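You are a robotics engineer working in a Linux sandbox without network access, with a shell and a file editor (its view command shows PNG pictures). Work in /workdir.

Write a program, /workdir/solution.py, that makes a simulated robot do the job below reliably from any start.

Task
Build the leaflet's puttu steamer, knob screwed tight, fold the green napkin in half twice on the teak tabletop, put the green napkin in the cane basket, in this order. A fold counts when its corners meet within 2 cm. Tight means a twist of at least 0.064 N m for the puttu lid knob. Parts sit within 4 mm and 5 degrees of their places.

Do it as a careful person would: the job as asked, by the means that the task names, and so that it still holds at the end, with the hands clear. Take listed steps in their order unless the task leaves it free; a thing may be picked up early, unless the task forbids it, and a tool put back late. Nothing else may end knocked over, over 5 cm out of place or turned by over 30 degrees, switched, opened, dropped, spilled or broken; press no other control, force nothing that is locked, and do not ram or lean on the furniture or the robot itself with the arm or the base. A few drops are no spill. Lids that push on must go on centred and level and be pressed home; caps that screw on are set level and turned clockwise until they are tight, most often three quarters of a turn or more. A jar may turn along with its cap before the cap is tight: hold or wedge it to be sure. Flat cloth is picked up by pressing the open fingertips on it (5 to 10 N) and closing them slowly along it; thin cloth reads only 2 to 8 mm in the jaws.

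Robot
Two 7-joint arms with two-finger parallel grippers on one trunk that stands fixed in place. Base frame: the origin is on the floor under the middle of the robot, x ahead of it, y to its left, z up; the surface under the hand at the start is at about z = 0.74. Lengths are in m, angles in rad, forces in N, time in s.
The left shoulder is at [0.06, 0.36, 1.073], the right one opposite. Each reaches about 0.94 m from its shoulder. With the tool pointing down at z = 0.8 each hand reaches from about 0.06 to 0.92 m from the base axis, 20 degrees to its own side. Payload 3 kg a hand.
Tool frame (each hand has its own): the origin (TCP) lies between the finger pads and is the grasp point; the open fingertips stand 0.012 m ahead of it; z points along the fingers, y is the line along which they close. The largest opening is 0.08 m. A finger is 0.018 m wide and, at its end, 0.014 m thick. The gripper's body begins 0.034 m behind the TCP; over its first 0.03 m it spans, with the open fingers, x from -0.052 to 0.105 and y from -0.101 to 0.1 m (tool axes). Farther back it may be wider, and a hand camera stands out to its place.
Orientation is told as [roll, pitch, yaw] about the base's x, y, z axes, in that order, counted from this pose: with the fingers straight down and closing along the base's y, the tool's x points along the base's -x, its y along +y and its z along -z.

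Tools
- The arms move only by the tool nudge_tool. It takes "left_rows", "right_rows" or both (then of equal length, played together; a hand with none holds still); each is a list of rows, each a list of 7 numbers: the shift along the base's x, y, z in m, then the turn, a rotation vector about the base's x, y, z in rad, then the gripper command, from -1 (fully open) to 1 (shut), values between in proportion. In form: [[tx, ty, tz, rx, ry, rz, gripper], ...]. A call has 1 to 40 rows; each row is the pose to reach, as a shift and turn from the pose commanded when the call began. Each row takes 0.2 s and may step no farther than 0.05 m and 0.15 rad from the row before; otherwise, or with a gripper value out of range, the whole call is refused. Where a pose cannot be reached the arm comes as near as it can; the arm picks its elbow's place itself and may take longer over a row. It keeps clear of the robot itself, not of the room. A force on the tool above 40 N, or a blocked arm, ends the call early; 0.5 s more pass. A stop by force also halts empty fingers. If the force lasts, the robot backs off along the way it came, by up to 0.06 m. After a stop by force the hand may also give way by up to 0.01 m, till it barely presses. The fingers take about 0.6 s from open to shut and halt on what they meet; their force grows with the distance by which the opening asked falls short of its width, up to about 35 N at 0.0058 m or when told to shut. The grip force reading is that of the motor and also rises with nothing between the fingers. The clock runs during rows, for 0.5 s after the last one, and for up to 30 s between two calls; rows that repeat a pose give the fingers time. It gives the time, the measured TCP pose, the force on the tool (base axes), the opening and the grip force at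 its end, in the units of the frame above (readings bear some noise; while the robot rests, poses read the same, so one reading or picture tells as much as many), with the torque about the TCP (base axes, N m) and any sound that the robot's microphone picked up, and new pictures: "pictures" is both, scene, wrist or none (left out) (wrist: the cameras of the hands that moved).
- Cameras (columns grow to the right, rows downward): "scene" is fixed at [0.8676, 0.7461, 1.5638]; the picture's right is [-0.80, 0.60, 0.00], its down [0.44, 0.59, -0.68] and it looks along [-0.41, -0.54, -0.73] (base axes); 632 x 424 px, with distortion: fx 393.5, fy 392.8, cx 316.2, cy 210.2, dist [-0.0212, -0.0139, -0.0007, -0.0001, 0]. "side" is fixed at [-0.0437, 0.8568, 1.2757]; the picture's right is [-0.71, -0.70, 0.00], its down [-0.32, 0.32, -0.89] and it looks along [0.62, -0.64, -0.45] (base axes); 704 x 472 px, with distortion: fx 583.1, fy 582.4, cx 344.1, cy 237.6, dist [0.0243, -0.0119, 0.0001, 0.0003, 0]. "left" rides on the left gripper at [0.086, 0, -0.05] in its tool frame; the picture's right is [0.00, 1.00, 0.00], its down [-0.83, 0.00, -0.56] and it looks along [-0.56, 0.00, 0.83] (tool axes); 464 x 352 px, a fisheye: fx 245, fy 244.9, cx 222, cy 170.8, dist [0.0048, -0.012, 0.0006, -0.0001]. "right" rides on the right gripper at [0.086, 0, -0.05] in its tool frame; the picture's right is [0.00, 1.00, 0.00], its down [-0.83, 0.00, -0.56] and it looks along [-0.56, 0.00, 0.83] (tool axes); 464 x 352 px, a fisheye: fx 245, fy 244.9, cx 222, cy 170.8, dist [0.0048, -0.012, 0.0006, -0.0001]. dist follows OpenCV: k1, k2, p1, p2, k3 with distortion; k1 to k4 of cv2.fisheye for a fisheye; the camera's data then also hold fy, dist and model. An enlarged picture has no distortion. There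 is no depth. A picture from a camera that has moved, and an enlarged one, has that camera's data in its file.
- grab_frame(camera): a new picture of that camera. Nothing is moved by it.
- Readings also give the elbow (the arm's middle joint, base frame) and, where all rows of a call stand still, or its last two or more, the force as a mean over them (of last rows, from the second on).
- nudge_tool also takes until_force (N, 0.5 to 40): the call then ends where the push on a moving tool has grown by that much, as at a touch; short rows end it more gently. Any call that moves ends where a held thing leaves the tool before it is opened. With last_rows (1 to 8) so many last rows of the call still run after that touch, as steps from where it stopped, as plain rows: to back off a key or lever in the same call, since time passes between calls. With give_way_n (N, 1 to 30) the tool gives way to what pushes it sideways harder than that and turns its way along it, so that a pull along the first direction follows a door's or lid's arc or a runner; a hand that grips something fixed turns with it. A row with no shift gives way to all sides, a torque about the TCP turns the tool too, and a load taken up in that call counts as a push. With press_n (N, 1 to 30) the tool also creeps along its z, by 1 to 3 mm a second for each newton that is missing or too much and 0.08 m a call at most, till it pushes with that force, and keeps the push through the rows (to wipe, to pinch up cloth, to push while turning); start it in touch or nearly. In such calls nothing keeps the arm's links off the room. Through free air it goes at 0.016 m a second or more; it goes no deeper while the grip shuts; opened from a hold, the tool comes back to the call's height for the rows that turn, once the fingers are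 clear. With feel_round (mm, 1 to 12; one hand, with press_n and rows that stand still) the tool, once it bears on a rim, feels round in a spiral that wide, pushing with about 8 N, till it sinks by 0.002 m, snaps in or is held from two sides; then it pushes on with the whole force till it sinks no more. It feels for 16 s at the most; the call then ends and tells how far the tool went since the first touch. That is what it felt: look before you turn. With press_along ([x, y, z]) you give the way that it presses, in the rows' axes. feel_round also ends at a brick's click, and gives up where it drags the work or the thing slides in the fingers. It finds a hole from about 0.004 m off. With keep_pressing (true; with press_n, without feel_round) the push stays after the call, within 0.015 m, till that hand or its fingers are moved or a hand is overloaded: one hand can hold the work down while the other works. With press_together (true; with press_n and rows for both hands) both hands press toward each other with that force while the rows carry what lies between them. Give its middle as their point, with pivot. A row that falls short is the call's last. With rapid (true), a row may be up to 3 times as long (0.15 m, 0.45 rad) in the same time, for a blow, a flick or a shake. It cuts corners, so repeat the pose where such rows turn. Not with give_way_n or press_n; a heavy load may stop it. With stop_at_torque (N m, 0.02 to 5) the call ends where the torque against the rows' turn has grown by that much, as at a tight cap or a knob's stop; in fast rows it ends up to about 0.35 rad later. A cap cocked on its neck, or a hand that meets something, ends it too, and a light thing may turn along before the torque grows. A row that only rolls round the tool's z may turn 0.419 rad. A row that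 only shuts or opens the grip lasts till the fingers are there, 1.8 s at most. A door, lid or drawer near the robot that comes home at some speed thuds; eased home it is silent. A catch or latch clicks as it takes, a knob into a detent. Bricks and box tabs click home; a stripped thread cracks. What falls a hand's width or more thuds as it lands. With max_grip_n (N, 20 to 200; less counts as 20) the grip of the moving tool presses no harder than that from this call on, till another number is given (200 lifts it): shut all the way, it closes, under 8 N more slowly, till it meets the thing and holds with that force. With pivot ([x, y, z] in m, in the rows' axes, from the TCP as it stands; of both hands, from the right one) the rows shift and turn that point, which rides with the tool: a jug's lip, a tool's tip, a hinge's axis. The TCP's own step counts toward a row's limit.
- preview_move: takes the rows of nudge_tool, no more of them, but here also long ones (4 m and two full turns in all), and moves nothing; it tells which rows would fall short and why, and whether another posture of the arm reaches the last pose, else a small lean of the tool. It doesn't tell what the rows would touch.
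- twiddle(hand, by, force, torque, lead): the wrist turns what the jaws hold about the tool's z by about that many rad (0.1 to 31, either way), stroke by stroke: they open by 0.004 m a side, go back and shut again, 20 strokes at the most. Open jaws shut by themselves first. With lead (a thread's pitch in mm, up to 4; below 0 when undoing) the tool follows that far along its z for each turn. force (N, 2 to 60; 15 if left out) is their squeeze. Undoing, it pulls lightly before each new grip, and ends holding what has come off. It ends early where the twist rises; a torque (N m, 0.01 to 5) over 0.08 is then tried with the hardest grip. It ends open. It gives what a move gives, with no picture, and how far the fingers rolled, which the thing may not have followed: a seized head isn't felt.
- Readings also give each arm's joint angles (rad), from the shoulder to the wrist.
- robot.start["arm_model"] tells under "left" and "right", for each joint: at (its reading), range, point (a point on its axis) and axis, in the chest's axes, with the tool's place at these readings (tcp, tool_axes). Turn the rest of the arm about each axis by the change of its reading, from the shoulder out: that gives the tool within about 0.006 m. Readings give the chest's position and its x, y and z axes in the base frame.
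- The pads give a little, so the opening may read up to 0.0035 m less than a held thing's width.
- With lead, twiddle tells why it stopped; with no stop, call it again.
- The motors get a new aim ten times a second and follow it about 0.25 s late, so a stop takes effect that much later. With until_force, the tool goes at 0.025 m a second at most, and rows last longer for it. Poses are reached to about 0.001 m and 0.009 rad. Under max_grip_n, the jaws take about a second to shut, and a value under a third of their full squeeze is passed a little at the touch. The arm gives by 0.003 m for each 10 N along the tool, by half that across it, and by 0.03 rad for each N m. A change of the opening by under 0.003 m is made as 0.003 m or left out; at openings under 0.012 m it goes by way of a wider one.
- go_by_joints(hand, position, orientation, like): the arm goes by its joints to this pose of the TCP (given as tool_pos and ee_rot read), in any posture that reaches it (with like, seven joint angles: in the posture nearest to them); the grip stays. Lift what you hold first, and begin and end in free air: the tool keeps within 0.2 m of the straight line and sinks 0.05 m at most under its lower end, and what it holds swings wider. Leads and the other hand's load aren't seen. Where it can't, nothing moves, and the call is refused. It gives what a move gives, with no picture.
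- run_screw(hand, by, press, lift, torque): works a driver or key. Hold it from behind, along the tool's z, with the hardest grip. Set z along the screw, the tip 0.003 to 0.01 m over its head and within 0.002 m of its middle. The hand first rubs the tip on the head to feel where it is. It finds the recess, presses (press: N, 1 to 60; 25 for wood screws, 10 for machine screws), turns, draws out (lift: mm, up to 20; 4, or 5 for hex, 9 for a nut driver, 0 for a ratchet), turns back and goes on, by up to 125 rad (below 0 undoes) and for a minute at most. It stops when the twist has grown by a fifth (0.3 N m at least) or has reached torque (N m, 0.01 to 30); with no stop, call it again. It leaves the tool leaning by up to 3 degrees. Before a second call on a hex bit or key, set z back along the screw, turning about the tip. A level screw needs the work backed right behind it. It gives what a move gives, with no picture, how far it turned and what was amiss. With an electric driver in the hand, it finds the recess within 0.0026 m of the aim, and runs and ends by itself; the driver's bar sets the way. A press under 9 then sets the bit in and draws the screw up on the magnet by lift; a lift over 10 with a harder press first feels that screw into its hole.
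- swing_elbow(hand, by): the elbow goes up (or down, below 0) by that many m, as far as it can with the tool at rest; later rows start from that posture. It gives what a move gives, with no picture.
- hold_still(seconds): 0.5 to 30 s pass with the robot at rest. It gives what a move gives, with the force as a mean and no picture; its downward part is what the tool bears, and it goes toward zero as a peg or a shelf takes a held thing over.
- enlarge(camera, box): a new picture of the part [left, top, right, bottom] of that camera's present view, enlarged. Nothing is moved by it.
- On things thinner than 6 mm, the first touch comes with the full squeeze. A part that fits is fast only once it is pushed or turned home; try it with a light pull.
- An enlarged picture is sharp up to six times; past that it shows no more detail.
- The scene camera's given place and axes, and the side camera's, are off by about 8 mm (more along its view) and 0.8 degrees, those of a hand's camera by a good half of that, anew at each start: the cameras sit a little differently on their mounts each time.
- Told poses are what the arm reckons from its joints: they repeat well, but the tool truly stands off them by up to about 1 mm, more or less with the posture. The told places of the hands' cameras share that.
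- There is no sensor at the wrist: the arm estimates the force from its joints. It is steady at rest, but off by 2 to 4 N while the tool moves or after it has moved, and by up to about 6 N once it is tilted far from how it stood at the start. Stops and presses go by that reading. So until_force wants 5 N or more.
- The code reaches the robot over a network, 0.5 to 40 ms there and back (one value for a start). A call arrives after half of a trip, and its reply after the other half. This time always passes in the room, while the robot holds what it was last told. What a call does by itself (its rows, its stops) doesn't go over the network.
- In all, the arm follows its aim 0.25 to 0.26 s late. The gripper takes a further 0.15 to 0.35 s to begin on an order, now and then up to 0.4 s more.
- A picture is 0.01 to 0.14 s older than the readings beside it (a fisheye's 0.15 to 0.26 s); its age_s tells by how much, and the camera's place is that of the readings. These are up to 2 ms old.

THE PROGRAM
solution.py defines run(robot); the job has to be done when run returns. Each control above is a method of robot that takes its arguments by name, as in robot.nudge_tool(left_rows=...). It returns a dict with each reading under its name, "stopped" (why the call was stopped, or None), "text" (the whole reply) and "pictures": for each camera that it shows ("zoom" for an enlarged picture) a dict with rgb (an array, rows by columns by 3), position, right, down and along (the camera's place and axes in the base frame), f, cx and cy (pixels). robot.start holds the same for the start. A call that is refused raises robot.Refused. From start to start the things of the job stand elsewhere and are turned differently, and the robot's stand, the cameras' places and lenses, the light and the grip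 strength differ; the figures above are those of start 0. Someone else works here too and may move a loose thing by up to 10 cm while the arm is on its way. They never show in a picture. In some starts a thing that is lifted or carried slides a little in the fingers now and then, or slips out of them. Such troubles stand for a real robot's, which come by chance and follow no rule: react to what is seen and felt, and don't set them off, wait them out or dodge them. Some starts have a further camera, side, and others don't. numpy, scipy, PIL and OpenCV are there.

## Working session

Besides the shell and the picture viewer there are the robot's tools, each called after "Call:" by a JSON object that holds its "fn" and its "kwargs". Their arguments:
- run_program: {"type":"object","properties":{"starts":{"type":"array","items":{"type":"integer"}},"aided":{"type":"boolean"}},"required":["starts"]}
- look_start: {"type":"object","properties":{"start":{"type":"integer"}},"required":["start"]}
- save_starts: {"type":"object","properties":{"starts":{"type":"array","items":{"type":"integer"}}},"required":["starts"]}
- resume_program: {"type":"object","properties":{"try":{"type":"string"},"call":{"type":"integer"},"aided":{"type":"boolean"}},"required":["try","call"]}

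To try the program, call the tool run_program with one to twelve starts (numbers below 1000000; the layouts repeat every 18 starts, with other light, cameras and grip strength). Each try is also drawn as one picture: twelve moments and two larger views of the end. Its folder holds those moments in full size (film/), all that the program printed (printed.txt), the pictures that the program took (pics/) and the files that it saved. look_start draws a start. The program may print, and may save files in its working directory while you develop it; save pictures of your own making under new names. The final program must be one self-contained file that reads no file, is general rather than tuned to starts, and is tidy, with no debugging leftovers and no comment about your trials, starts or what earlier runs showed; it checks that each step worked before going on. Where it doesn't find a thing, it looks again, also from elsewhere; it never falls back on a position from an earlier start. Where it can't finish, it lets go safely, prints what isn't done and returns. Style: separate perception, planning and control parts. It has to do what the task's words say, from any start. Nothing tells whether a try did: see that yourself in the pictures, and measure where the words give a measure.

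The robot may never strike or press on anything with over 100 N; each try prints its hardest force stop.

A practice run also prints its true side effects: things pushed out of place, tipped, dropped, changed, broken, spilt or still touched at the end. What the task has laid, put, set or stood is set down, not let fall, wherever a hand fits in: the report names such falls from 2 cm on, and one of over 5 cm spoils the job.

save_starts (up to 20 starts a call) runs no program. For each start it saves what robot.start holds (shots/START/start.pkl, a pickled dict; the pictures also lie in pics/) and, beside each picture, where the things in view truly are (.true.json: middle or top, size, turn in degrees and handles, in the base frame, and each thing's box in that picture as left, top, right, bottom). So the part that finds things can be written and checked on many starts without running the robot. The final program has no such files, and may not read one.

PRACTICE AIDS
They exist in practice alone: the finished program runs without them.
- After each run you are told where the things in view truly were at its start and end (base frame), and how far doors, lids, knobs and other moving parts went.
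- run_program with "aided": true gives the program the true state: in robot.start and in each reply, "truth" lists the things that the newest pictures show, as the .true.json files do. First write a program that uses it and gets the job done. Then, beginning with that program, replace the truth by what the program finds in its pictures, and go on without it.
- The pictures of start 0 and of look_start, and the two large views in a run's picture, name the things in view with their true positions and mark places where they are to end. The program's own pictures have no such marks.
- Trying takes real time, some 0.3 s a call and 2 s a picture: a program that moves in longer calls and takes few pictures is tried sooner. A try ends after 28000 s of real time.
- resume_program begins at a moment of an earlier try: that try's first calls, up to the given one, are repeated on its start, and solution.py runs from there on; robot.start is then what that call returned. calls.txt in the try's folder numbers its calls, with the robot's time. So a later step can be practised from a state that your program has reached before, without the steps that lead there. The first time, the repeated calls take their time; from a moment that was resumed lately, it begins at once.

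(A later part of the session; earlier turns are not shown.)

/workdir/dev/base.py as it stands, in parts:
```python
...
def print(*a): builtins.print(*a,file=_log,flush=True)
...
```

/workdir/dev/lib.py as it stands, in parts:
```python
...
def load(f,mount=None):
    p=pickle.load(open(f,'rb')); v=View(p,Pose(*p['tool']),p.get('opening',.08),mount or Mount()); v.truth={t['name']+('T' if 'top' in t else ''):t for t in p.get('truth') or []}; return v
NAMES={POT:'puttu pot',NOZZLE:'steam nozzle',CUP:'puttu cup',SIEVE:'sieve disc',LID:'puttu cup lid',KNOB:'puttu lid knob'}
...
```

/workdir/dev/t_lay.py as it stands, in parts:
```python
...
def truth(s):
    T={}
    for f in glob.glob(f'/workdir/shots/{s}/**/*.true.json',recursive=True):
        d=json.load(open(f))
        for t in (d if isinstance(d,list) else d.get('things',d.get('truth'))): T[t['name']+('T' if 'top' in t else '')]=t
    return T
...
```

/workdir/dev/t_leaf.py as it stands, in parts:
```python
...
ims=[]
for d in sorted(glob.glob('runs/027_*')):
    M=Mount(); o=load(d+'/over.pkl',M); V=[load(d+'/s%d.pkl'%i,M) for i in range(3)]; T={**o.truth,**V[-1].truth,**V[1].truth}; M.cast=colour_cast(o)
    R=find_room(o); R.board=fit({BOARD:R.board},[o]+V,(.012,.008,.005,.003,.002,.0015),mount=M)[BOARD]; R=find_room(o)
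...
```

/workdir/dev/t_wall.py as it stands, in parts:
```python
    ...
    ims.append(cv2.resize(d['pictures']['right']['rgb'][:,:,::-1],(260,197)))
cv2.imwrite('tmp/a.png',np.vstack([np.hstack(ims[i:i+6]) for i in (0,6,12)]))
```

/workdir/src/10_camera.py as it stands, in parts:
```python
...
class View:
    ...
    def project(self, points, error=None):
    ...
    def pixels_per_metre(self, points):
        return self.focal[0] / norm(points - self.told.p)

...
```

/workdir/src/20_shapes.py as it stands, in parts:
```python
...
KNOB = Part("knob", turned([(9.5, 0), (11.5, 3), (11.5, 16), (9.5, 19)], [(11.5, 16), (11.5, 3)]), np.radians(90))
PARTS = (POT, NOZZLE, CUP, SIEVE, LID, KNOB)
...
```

```bash
cd /workdir; nproc; (for i in 0 1 2 3; do python3 dev/t_room.py $i 4 > tmp/t$i.txt 2>&1 & done; wait); cat tmp/t{0,1,2,3}.txt | cut -c1-220; python3 - <<'E'
exec(open('/workdir/dev/lib.py').read())
for s in range(18):
    d=glob.glob(f'shots/{s}/**/*.true.json',recursive=True); T={}
    for f in d:
        j=json.load(open(f)); j=j if isinstance(j,list) else j.get('things',j)
        for t in j: T[t['name']+('T' if 'top' in t else '')]=t
    print(s,'front %.3f'%(T['teak tabletopT']['top'][0]-.39),'board',T['yellow prep board']['centre'][:2],' '.join('%s(%.2f,%.2f,%.3f,t%d)'%(p.name,*T[NAMES[p]]['centre'],T[NAMES[p]]['tilt']) if NAMES[p] in T else p.name+'?' for p in PARTS))
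E
```

```text
2
19 front -7 end -54 board [-0.  2.] 0.4 basket [-3. -2.] 0.2 leaflet [-2. -2.] -1.0 
   mount [ 3.8  1.2 -2.9 -2.   6.2  2.3] [ 4.8  1.3 -2.7 -2.   4.2  1.8] 10s
   pot 0.55 [ 0  5 -3] t1/0 | nozzle 0.61 [1 3 0] t2/0 | cup 0.58 [ 1  4 -2] t4/0 | sieve 0.64 [-2  2  0] t21/25 | lid 0.52 [-1  0 -3] t2/0 | knob 0.37 [-3  0 -9] t86/0
23 front -7 end 10 board [-2.  2.] -0.1 basket [1. 1.] 0.5 leaflet [-3.  3.] -0.3 
   mount [  1.3  -0.5  10.3  -4.   -0.9 -13.3] [  1.8  -1.1  10.3  -5.2  -1.9 -13.4] 10s
   pot 0.61 [ 1 -5 -1] t8/0 | nozzle 0.66 [ 0  1 -2] t0/0 | cup 0.59 [0 1 0] t0/0 | sieve 0.62 [-3  3 -1] t4/0 | lid 0.62 [-3  0 -1] t1/0 | knob 0.44 [ 134 -361   -3] t19/0
31 front -3 end 8 board [ 1. -0.] 0.2 basket [ 6. -4.] 0.9 leaflet [-2. -1.] 0.4 
   mount [-1.7  2.1 -2.3 -5.8  6.8 -1.8] [-2.5  1.1 -2.7 -7.8  7.5 -0.3] 11s
   pot 0.63 [ 4 -6 -1] t6/0 | nozzle 0.57 [ 3  0 -3] t4/0 | cup 0.58 [ 3 -2 -1] t1/0 | sieve 0.60 [ 2  1 -2] t1/0 | lid 0.56 [ 0 -1 -2] t3/0 | knob 0.53 [ 1  1 -3] t4/89
20 front -5 end 8 board [1. 2.] 0.1 basket [ 3. -3.] 0.3 leaflet [-2. -1.] -0.5 
   mount [ 4.7  1.1 12.8 -4.2  5.9  0.4] [ 4.8  0.8 12.9 -4.6  5.6  1.1] 10s
   pot 0.57 [ 3 -3 -2] t5/0 | nozzle 0.45 [ 1  4 -2] t15/18 | cup 0.57 [2 2 1] t2/0 | sieve 0.54 [ 0  2 -3] t4/0 | lid 0.54 [ 0  1 -1] t2/0 | knob 0.41 [ 4 -1 -6] t79/0
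26 front -5 end 6 board [-2. -1.] 0.7 basket [ 8. -8.] 0.3 leaflet [-3.  2.] 0.6 
   mount [  4.3   3.2  -7.8 -11.2   4.5 -15.2] [  4.9   2.1  -7.7 -13.2   3.  -15.5] 14s
   pot 0.54 [-1  0 -5] t2/0 | nozzle 0.62 [ 0 -1 -1] t15/18 | cup 0.50 [-4 -4 -1] t64/65 | sieve 0.66 [-2  2  0] t5/0 | lid 0.53 [-4 -3 -2] t3/0 | knob 0.48 [ -53 -193    0] t26/180
32 front -5 end -30 board [ 1. -2.] 0.6 basket [ 5. -5.] 0.4 leaflet [-3. -2.] 0.5 
   mount [ 2.7 -0.8  7.5  2.8 -2.1  1.5] [ 3.5 -1.2  7.5  2.2 -4.4  0.7] 9s
   pot 0.59 [ 2 -7 -3] t6/0 | nozzle 0.59 [ 2  1 -2] t15/19 | cup 0.66 [3 1 0] t5/0 | sieve 0.62 [ 0 -1 -1] t4/0 | lid 0.57 [ 0 -3 -2] t3/0 | knob 0.40 [ 0  4 -3] t18/0
21 front -1 end 6 board [2. 1.] -0.0 basket [11. -9.] 2.0 leaflet [3. 1.] 1.4 
   mount [ 2.7 -1.2  4.7  0.6  4.6  0.3] [ 2.5 -2.3  4.4 -2.   4.3  2.7] 10s
   pot 0.51 [ 7  0 -3] t4/0 | nozzle 0.60 [ 5  1 -2] t6/0 | cup 0.47 [ 4  0 -3] t2/0 | sieve 0.46 [-1  2 -1] t2/0 | lid 0.59 [ 0 -1 -2] t13/14 | knob 0.34 [227 -23  10] t81/0
28 front -3 end -20 board [1. 3.] 0.0 basket [10. -2.] 0.7 leaflet [-1.  5.] 0.6 
   mount [-0.3  0.4  6.  -3.1  1.1 -6.6] [ 0.4 -0.1  5.8 -4.3 -1.  -5.4] 11s
   pot 0.58 [ 2  1 -1] t10/13 | nozzle 0.62 [3 3 0] t1/0 | cup 0.60 [0 5 0] t4/0 | sieve 0.65 [ 1  4 -1] t4/0 | lid 0.57 [ 0  3 -1] t1/0 | knob 0.43 [ 2  2 -7] t18/0
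33 front -5 end -2 board [ 1. -2.] 0.2 basket [ 8. -2.] -0.0 leaflet [-0. -2.] -0.2 
   mount [ 2.9 -3.   8.   1.8  6.2 -1.2] [ 2.6 -4.4  8.1 -1.1  5.9  1.3] 10s
   pot 0.55 [ 2 -3 -5] t0/0 | nozzle 0.65 [ 3 -1  0] t4/0 | cup 0.58 [ 3 -1 -2] t1/0 | sieve 0.68 [ 2 -2 -2] t2/0 | lid 0.57 [ 0 -3 -3] t1/0 | knob 0.52 [  83 -305   -5] t46/0
22 front -3 end 8 board [ 0. -2.] -0.1 basket [ 3. -5.] 0.5 leaflet [-0. -2.] -0.3 
   mount [-0.5 -3.1  4.7  3.2  4.6 -7.9] [-1.1 -3.8  4.6  1.6  5.3 -5.4] 6s
   pot 0.62 [ 2 -8 -2] t6/0 | nozzle 0.71 [ 1 -3 -1] t2/0 | cup 0.65 [-1 -1 -1] t2/0 | sieve 0.74 [-1 -1  0] t1/0 | lid 0.70 [-1 -2 -1] t1/0 | knob 0.45 [-2 -2 -4] t68/0
30 front -3 end 8 board [ 0. -1.] 0.5 basket [ 9. -5.] 0.8 leaflet [0. 0.] 0.2 
   mount [-0.  -2.5 -5.2  0.7 -1.7 -8.4] [-0.7 -4.  -5.  -2.7 -1.  -7.1] 10s
   pot 0.58 [ 1 -1 -4] t0/0 | nozzle 0.69 [ 2 -1 -1] t1/0 | cup 0.67 [0 1 0] t3/0 | sieve 0.74 [1 2 0] t23/25 | lid 0.72 [-1  1 -1] t1/0 | knob 0.68 [ 0 -1 -2] t16/32
35 front -5 end 4 board [1. 2.] 0.6 basket [ 4. -0.] 0.7 leaflet [-0.  3.] 0.4 
   mount [ -0.9  -1.2  10.3   1.8   9.9 -16.8] [ -0.9  -1.1  10.6   2.2  10.  -17.6] 12s
   pot 0.62 [ 3  1 -5] t0/0 | nozzle 0.68 [ 3  1 -2] t14/16 | cup 0.56 [-1  0 -1] t66/65 | sieve 0.74 [0 3 0] t3/0 | lid 0.67 [ 0  2 -1] t1/0 | knob 0.49 [ 0 -3 -6] t86/0
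0 front 0.295 board [0.497, 0.361] pot(0.54,0.31,0.799,t0) nozzle(0.37,0.28,0.772,t0) cup(0.41,0.49,0.781,t0) sieve(0.66,0.40,0.764,t0) lid(0.56,0.48,0.770,t0) knob(0.40,0.35,0.759,t0)
1 front 0.345 board [0.544, 0.537] pot(0.55,0.43,0.799,t0) nozzle(0.42,0.46,0.772,t0) cup(0.47,0.61,0.781,t0) sieve(0.72,0.52,0.761,t25) lid(0.61,0.65,0.770,t0) knob(0.41,0.55,0.759,t0)
2 front 0.345 board [0.544, 0.392] pot(0.54,0.33,0.799,t0) nozzle(0.41,0.26,0.770,t18) cup(0.47,0.47,0.781,t0) sieve(0.66,0.27,0.764,t0) lid(0.65,0.48,0.770,t0) knob(0.69,0.35,0.759,t0)
3 front 0.295 board [0.481, 0.402] pot(0.48,0.34,0.799,t0) nozzle(0.35,0.29,0.772,t0) cup(0.37,0.50,0.781,t0) sieve(0.62,0.36,0.764,t0) lid(0.54,0.54,0.768,t14) knob(0.39,0.39,0.759,t0)
4 front 0.245 board [0.435, 0.437] pot(0.44,0.38,0.799,t0) nozzle(0.29,0.36,0.772,t0) cup(0.36,0.57,0.781,t0) sieve(0.59,0.32,0.764,t0) lid(0.58,0.49,0.770,t0) knob(0.30,0.45,0.759,t0)
5 front 0.395 board [0.58, 0.518] pot(0.57,0.43,0.799,t0) nozzle(0.42,0.43,0.772,t0) cup(0.51,0.62,0.781,t0) sieve(0.71,0.51,0.764,t0) lid(0.68,0.64,0.770,t0) knob(0.45,0.53,0.759,t0)
6 front 0.295 board [0.484, 0.35] pot(0.53,0.28,0.799,t0) nozzle(0.34,0.24,0.772,t0) cup(0.43,0.47,0.781,t0) sieve(0.64,0.30,0.764,t0) lid(0.60,0.46,0.770,t0) knob(0.37,0.35,0.759,t0)
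7 front 0.345 board [0.536, 0.563] pot(0.54,0.47,0.799,t0) nozzle(0.40,0.42,0.769,t16) cup(0.48,0.66,0.781,t0) sieve(0.54,0.58,0.764,t0) lid(0.63,0.64,0.770,t0) knob(0.65,0.56,0.759,t0)Traceback (most recent call last):
  File "<stdin>", line 7, in <module>
KeyError: 'yellow prep board'
```

```bash
cd /workdir; ls runs | tr '\n' ' ' | cut -c1-1500; echo; f=$(grep -l "variant 2" runs/013*/log.txt); echo $f; grep -n -A16 "^inside" $f | cut -c1-210; ls runs/003* runs/004* | head -70 | tr '\n' ' '; ls runs/015*/ | head -30 | tr '\n' ' '
```

```text
002_start7 003_start4 004_start4 005_start3 005_start4 005_start9 006_start0 006_start12 006_start15 006_start16 006_start17 006_start4 006_start6 006_start9 007_start5 008_start12 008_start16 008_start17 008_start4 008_start9 009_start12 009_start16 009_start4 009_start9 010_start4 011_start4 012_start0 012_start11 012_start16 012_start5 012_start6 012_start9 013_start0 013_start5 013_start6 013_start9 014_start0 015_start0 016_start4 017_start4 018_start4 019_start4 020_start4 021_start4 022_start0 022_start16 022_start3 022_start4 022_start6 022_start9 023_start16 024_start16 025_start16 026_start16 027_start19 027_start20 027_start21 027_start22 027_start23 027_start26 027_start28 027_start30 027_start31 027_start32 027_start33 027_start35 028_start0 028_start1 028_start13 028_start16 028_start2 028_start3 028_start4 028_start9 029_start9 030_start16 031_start0 032_start9 033_start9 034_start0 034_start1 034_start11 034_start13 034_start16 034_start2 034_start3 034_start4 034_start5 034_start6 034_start7 034_start9 035_start3 036_start9 037_start9 038_start9 

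runs/013_start6/log.txt
13:inside left #23 t 56.9 real 97 p [0.4516 0.486  0.8002] rot [0.002, -0.003, -2.921] F [-1.1  0.1  3.4] T [0.07, -0.01, 0.0] w 0.039 gf 0.1 q [-0.274  0.234 -0.03   2.67   0.038  0.241 -3.262]
14-  held cup foot [0.4502 0.4862 0.969 ] yaw -150.0 tilt 1 {}
15-choose 13 0.03 0.5776326067126054
16-  over cup foot [0.5288 0.2799 0.894 ] yaw -166.0 tilt 0 {}
17-  #29 t=63.2 nudge_tool stopped in row 1 (left hand): the force on the tool changed by as much as was asked; the commanded pose now lies on the row's line, as far along as the tool got
18-cup touch left #29 t 63.2 real 111 p [0.5292 0.28   0.919 ] rot [0.002, -0.004, 3.072] F [1.3 0.8 1.4] T [-0.04, 0.05, 0.09] w 0.0396 gf 0.1 q [ 0.166  0.037  0.002  2.468  0.003  0.642 -3.047]
19-  touch cup foot [0.5298 0.2799 0.868 ] yaw -166.0 tilt 0 {}
20-  touch nozzle foot [0.53  0.28  0.841] yaw -137.0 tilt 0 {}
21-press 10 left #31 t 64.8 real 116 p [0.5297 0.28   0.919 ] rot [0.002, -0.003, 3.081] F [-1.2  1.4  9.4] T [-0.08, 0.09, 0.05] w 0.0396 gf 0.0 q [ 0.166  0.038  0.002  2.466  0.005  0.642 -3.039]
22-  press cup foot [0.5298 0.2799 0.868 ] yaw -166.0 tilt 0 {}
23-press 16 left #33 t 66.4 real 120 p [0.53   0.2798 0.9189] rot [0.002, -0.003, 3.081] F [-1.6  2.7 13.8] T [-0.06, 0.11, 0.06] w 0.0396 gf 0.1 q [ 0.166  0.04   0.002  2.464  0.003  0.641 -3.037]
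24-  press cup foot [0.5298 0.2799 0.868 ] yaw -166.0 tilt 0 {}
25-press 22 left #35 t 67.9 real 124 p [0.5302 0.2796 0.9187] rot [0.0, -0.002, 3.082] F [-3.8  3.3 22. ] T [0.01, 0.19, 0.09] w 0.0396 gf 0.1 q [ 0.166  0.04   0.002  2.464  0.002  0.639 -3.033]
26-  press cup foot [0.5308 0.2799 0.868 ] yaw -166.0 tilt 0 {}
27-  #37 t=69.5 nudge_tool heard: snap
28-press 30 left #37 t 69.5 real 128 p [0.5303 0.2798 0.9179] rot [0.002, -0.002, 3.081] F [-7.4  4.4 31.5] T [-0.03, 0.3, 0.08] w 0.0396 gf 0.0 q [ 0.166  0.044  0.003  2.464  0.003  0.635 -3.037]
29-  press cup foot [0.5298 0.2799 0.867 ] yaw -166.0 tilt 0 {}
runs/003_start4: calls.txt cup0.pkl cup0.png cup1.pkl cup1.png film film.png knob0.pkl knob0.png knob1.pkl knob1.png lid0.pkl lid0.png lid1.pkl lid1.png noz0.pkl noz0.png noz1.pkl noz1.png pics pot0.pkl pot0.png pot1.pkl pot1.png printed.txt sieve0.pkl sieve0.png sieve1.pkl sieve1.png solution.py  runs/004_start4: calls.txt cup0.pkl cup0.png cup1.pkl cup1.png cuph.pkl cuph.png film film.png knob0.pkl knob0.png knob1.pkl knob1.png knobh.pkl knobh.png lid0.pkl lid0.png lid1.pkl lid1.png lidh.pkl lidh.png noz0.pkl noz0.png noz1.pkl noz1.png nozh.pkl nozh.png pics pot0.pkl pot0.png pot1.pkl pot1.png printed.txt sieve0.pkl sieve0.png sieve1.pkl sieve1.png calls.txt film film.png log.txt pics printed.txt solution.py 
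```

```bash
cd /workdir; python3 - <<'E'
exec(open('/workdir/dev/lib.py').read())
rows=[]
for d in sorted(glob.glob('runs/027_*')):
    V=[load(d+'/s%d.pkl'%i) for i in range(3)]; t=V[-1].truth[NAMES[KNOB]]; r=[]
    for v in V:
        u=v.project(np.array(t['centre'])); k=v.pixels_per_metre(np.array(t['centre']))*.03
        M=np.array([[k/75,0,u[0]-k],[0,k/75,u[1]-k]]); im=cv2.warpAffine(v.rgb[:,:,::-1],M,(150,150),flags=cv2.WARP_INVERSE_MAP|cv2.INTER_CUBIC); cv2.putText(im,'%s t%d'%(d[-2:],t['tilt']),(2,12),0,.45,(255,255,0),1); r.append(im)
    rows.append(np.hstack(r))
cv2.imwrite('tmp/a.png',np.vstack([np.hstack(rows[i:i+3]) for i in range(0,12,3)]))
E
```

```text
(no output)
```

View /workdir/tmp/a.png

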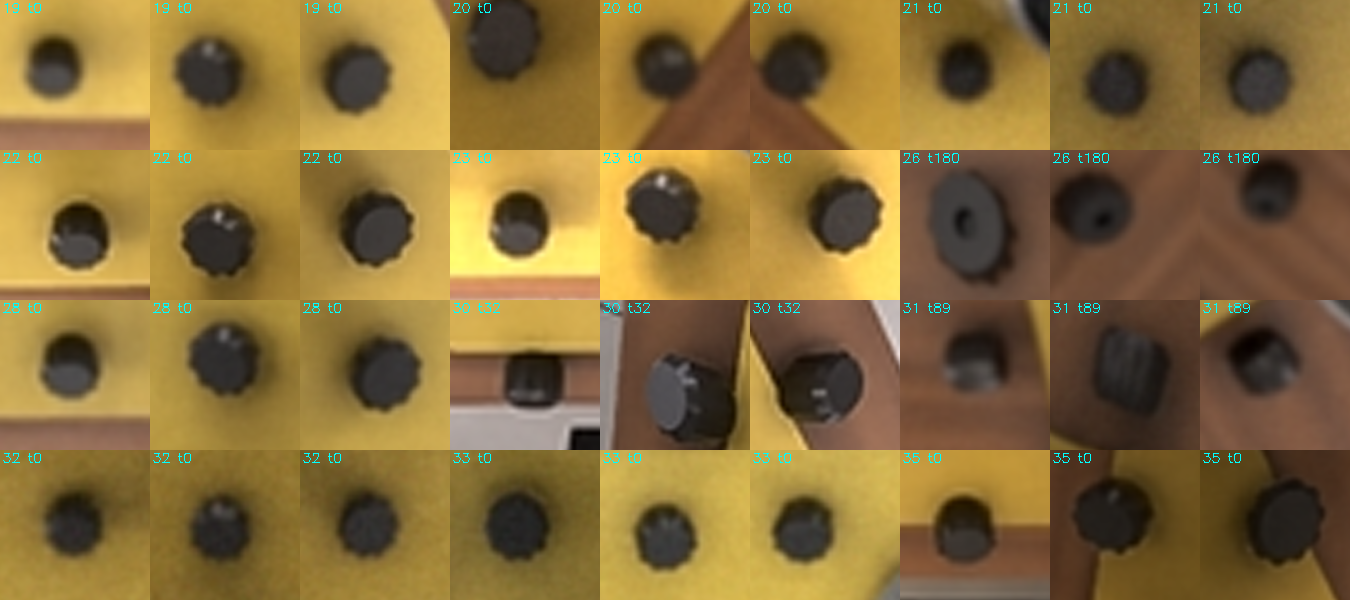

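```bash
cd /workdir; sed -n '/^@guarded/,$p' runs/015_start0/solution.py | cut -c1-260; grep -v "^  #.*changed by as much" runs/015_start0/log.txt | cut -c1-200 | head -90; cat runs/015_start0/printed.txt | head; grep -n "knob" runs/015_start0/*.txt | grep -v log.txt | head -3
```

```text
@guarded
def run(g):
    L='left'; g.opening[L]=0
    def rel():
        g.call('grab_frame',camera='left'); k,l,c,n=[TRUTH[NAMES[S]] for S in (KNOB,LID,CUP,NOZZLE)]
        return 'knob %d lid %d rel %d cup %d noz %d dz %.3f'%(k['yaw'],l['yaw'],(l['yaw']-k['yaw'])%360,c['yaw'],n['yaw'],k['centre'][2]-l['centre'][2])
    def back():
        p=g.pose(L); g.jaws({L:.04}); a=g.joints(L)[6]-(g.arms[L].low[6]+.3)
        a=(g.joints(L)[6]-(g.arms[L].high[6]-.3)) if sign<0 else a
        n=int(abs(a)/.145)+1; p=g.pose(L)
        g.play({L:[(Pose(p.p,turn(UP*abs(a)*(i+1)/n)@p.R),.04) for i in range(n)]}); g.jaws({L:0},.8); state(g,L,'regrip')
    q0=g.joints(L)[6]; log(rel(),g.arms[L].low[6],g.arms[L].high[6],q0); sign=1
    def stroke(press,step,n,**k):
        nonlocal sign
        for i in range(n):
            p=g.pose(L); q=g.joints(L)[6]
            if min(g.arms[L].high[6]-q if sign>0 else q-g.arms[L].low[6],9)<step+.3: back(); p=g.pose(L); q=g.joints(L)[6]
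            m=int(step/.3)+1
            g.play({L:[(Pose(p.p,turn(-UP*step*(j+1)/m)@p.R),0) for j in range(m)]},press_n=press,**k)
            sign=np.sign(g.joints(L)[6]-q); r=g.readings
            log('press',press,'Tz',r['left_wrist_torque'][2],'Fz',r['left_wrist_force'][2],'z',r['left_tool_pos'][2],'q7 %.2f'%g.joints(L)[6],rel())
    stroke(6,.9,14); stroke(6,.4,8)
    for n in (10,15,20,28): stroke(n,.4,4)
knob -3 lid -73 rel 290 cup 30 noz -152 dz 0.023 -3.64774 2.07694 0.843
press 6 Tz 0.06 Fz 7.0 z 0.9732 q7 -0.05 knob -54 lid -73 rel 341 cup 30 noz -152 dz 0.023
press 6 Tz 0.08 Fz 4.6 z 0.973 q7 -0.95 knob -105 lid -73 rel 32 cup 30 noz -152 dz 0.023
press 6 Tz 0.22 Fz 4.9 z 0.9729 q7 -1.85 knob -157 lid -73 rel 84 cup 30 noz -152 dz 0.022
press 6 Tz 0.33 Fz 6.1 z 0.9729 q7 -2.75 knob 151 lid -73 rel 136 cup 30 noz -152 dz 0.022
regrip left #13 t 132.6 real 39 p [0.5437 0.3075 0.9735] rot [-0.005, -0.004, 1.668] F [-0.2  0.5 -0.2] T [-0.04, 0.32, 0.01] w 0.0227 gf 34.3 q [ 0.021 -0.047  0.089  2.402  0.     0.782  1.777]
press 6 Tz 0.1 Fz 4.7 z 0.9733 q7 0.87 knob 99 lid -74 rel 187 cup 30 noz -152 dz 0.022
press 6 Tz 0.07 Fz 6.7 z 0.9731 q7 -0.04 knob 48 lid -74 rel 238 cup 30 noz -152 dz 0.022
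press 6 Tz 0.01 Fz 5.0 z 0.973 q7 -0.94 knob -4 lid -74 rel 290 cup 30 noz -153 dz 0.022
press 6 Tz 0.07 Fz 5.8 z 0.9728 q7 -1.83 knob -55 lid -74 rel 341 cup 29 noz -153 dz 0.022
press 6 Tz 0.07 Fz 6.5 z 0.9726 q7 -2.72 knob -107 lid -74 rel 33 cup 29 noz -153 dz 0.022
regrip left #27 t 151.7 real 82 p [0.5451 0.3073 0.9727] rot [0.002, 0.007, 1.667] F [-1.4 -1.  -1.2] T [0.14, -0.07, 0.1] w 0.0226 gf 34.7 q [ 0.023 -0.04   0.084  2.395  0.016  0.787  1.761]
press 6 Tz 0.11 Fz 6.6 z 0.9723 q7 0.86 knob -159 lid -74 rel 85 cup 29 noz -153 dz 0.022
press 6 Tz 0.02 Fz 4.2 z 0.9719 q7 -0.04 knob 150 lid -74 rel 136 cup 29 noz -153 dz 0.021
press 6 Tz 0.14 Fz 5.5 z 0.9719 q7 -0.93 knob 99 lid -74 rel 187 cup 29 noz -153 dz 0.021
press 6 Tz 0.11 Fz 3.4 z 0.9717 q7 -1.82 knob 47 lid -74 rel 239 cup 29 noz -153 dz 0.021
press 6 Tz 0.12 Fz 7.4 z 0.9714 q7 -2.72 knob -4 lid -74 rel 290 cup 29 noz -153 dz 0.021
press 6 Tz 0.03 Fz 4.2 z 0.9714 q7 -3.13 knob -28 lid -74 rel 314 cup 29 noz -153 dz 0.021
regrip left #43 t 171.5 real 130 p [0.5453 0.3069 0.9713] rot [-0.001, 0.009, 1.663] F [ 0.2 -0.1 -1. ] T [0.01, 0.23, 0.13] w 0.0228 gf 34.5 q [ 0.019 -0.04   0.087  2.398  0.017  0.78   1.759]
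press 6 Tz 0.13 Fz 8.5 z 0.9711 q7 1.35 knob -51 lid -75 rel 336 cup 29 noz -153 dz 0.021
press 6 Tz 0.26 Fz 5.4 z 0.971 q7 0.95 knob -74 lid -75 rel 359 cup 29 noz -153 dz 0.021
press 6 Tz 0.06 Fz 5.2 z 0.971 q7 0.56 knob -96 lid -75 rel 21 cup 29 noz -153 dz 0.021
press 6 Tz 0.08 Fz 7.5 z 0.971 q7 0.16 knob -119 lid -75 rel 44 cup 29 noz -153 dz 0.021
press 6 Tz 0.08 Fz 5.6 z 0.9708 q7 -0.23 knob -142 lid -75 rel 67 cup 29 noz -153 dz 0.020
press 6 Tz 0.18 Fz 7.7 z 0.9707 q7 -0.63 knob -165 lid -75 rel 90 cup 29 noz -153 dz 0.020
press 6 Tz 0.05 Fz 4.0 z 0.9707 q7 -1.03 knob 172 lid -75 rel 113 cup 29 noz -153 dz 0.020
press 10 Tz 0.16 Fz 11.3 z 0.9706 q7 -1.42 knob 149 lid -75 rel 136 cup 29 noz -153 dz 0.020
press 10 Tz 0.09 Fz 11.6 z 0.9705 q7 -1.83 knob 126 lid -75 rel 159 cup 29 noz -153 dz 0.020
press 10 Tz 0.02 Fz 6.1 z 0.9707 q7 -2.22 knob 103 lid -75 rel 182 cup 29 noz -153 dz 0.020
press 10 Tz 0.09 Fz 12.1 z 0.9706 q7 -2.62 knob 80 lid -75 rel 205 cup 29 noz -153 dz 0.020
press 15 Tz 0.04 Fz 13.6 z 0.9705 q7 -3.02 knob 57 lid -75 rel 228 cup 29 noz -153 dz 0.020
regrip left #71 t 195.4 real 195 p [0.5463 0.3077 0.9705] rot [-0.003, 0.009, 1.656] F [-0.7 -0.7 -0.6] T [0.1, 0.18, 0.14] w 0.0226 gf 34.6 q [ 0.028 -0.035  0.077  2.396  0.016  0.775  1.751]
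press 15 Tz 0.17 Fz 16.7 z 0.9704 q7 1.36 knob 34 lid -75 rel 251 cup 29 noz -153 dz 0.020
press 15 Tz -0.02 Fz 13.0 z 0.9703 q7 0.96 knob 12 lid -75 rel 273 cup 28 noz -154 dz 0.020
press 15 Tz 0.21 Fz 14.1 z 0.9697 q7 0.56 knob -11 lid -81 rel 290 cup 22 noz -160 dz 0.020
press 20 Tz 0.26 Fz 20.0 z 0.9696 q7 0.17 knob -34 lid -104 rel 290 cup 0 noz 178 dz 0.020
press 20 Tz 0.41 Fz 19.2 z 0.9694 q7 -0.23 knob -56 lid -126 rel 290 cup -22 noz 155 dz 0.020
press 20 Tz 0.48 Fz 20.0 z 0.9693 q7 -0.63 knob -78 lid -148 rel 290 cup -44 noz 134 dz 0.020
press 20 Tz 0.31 Fz 20.0 z 0.969 q7 -1.02 knob -99 lid -169 rel 290 cup -63 noz 115 dz 0.020
press 28 Tz 0.41 Fz 22.6 z 0.9669 q7 -1.42 knob -108 lid -179 rel 289 cup -73 noz 105 dz 0.020
press 28 Tz 0.43 Fz 27.8 z 0.9669 q7 -1.80 knob -126 lid 164 rel 290 cup -82 noz 96 dz 0.020
press 28 Tz 0.35 Fz 28.0 z 0.967 q7 -2.21 knob -149 lid 141 rel 290 cup -104 noz 74 dz 0.020
press 28 Tz 0.39 Fz 27.4 z 0.9668 q7 -2.61 knob -171 lid 118 rel 289 cup -126 noz 52 dz 0.020
end real 244
```

```bash
cd /workdir; ls; wc -l src/*.py
```

```text
__pycache__
dev
pics
runs
shots
solution.py
src
start0
tmp
  126 src/00_geometry.py
  120 src/10_camera.py
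  145 src/20_shapes.py
   88 src/22_fit.py
  197 src/24_room.py
  139 src/30_napkin.py
   57 src/40_kinematics.py
  178 src/42_clearance.py
   23 src/44_grasps.py
  324 src/46_lays.py
  105 src/60_rig.py
   51 src/62_pilot.py
  119 src/66_cloth.py
 1672 total
```

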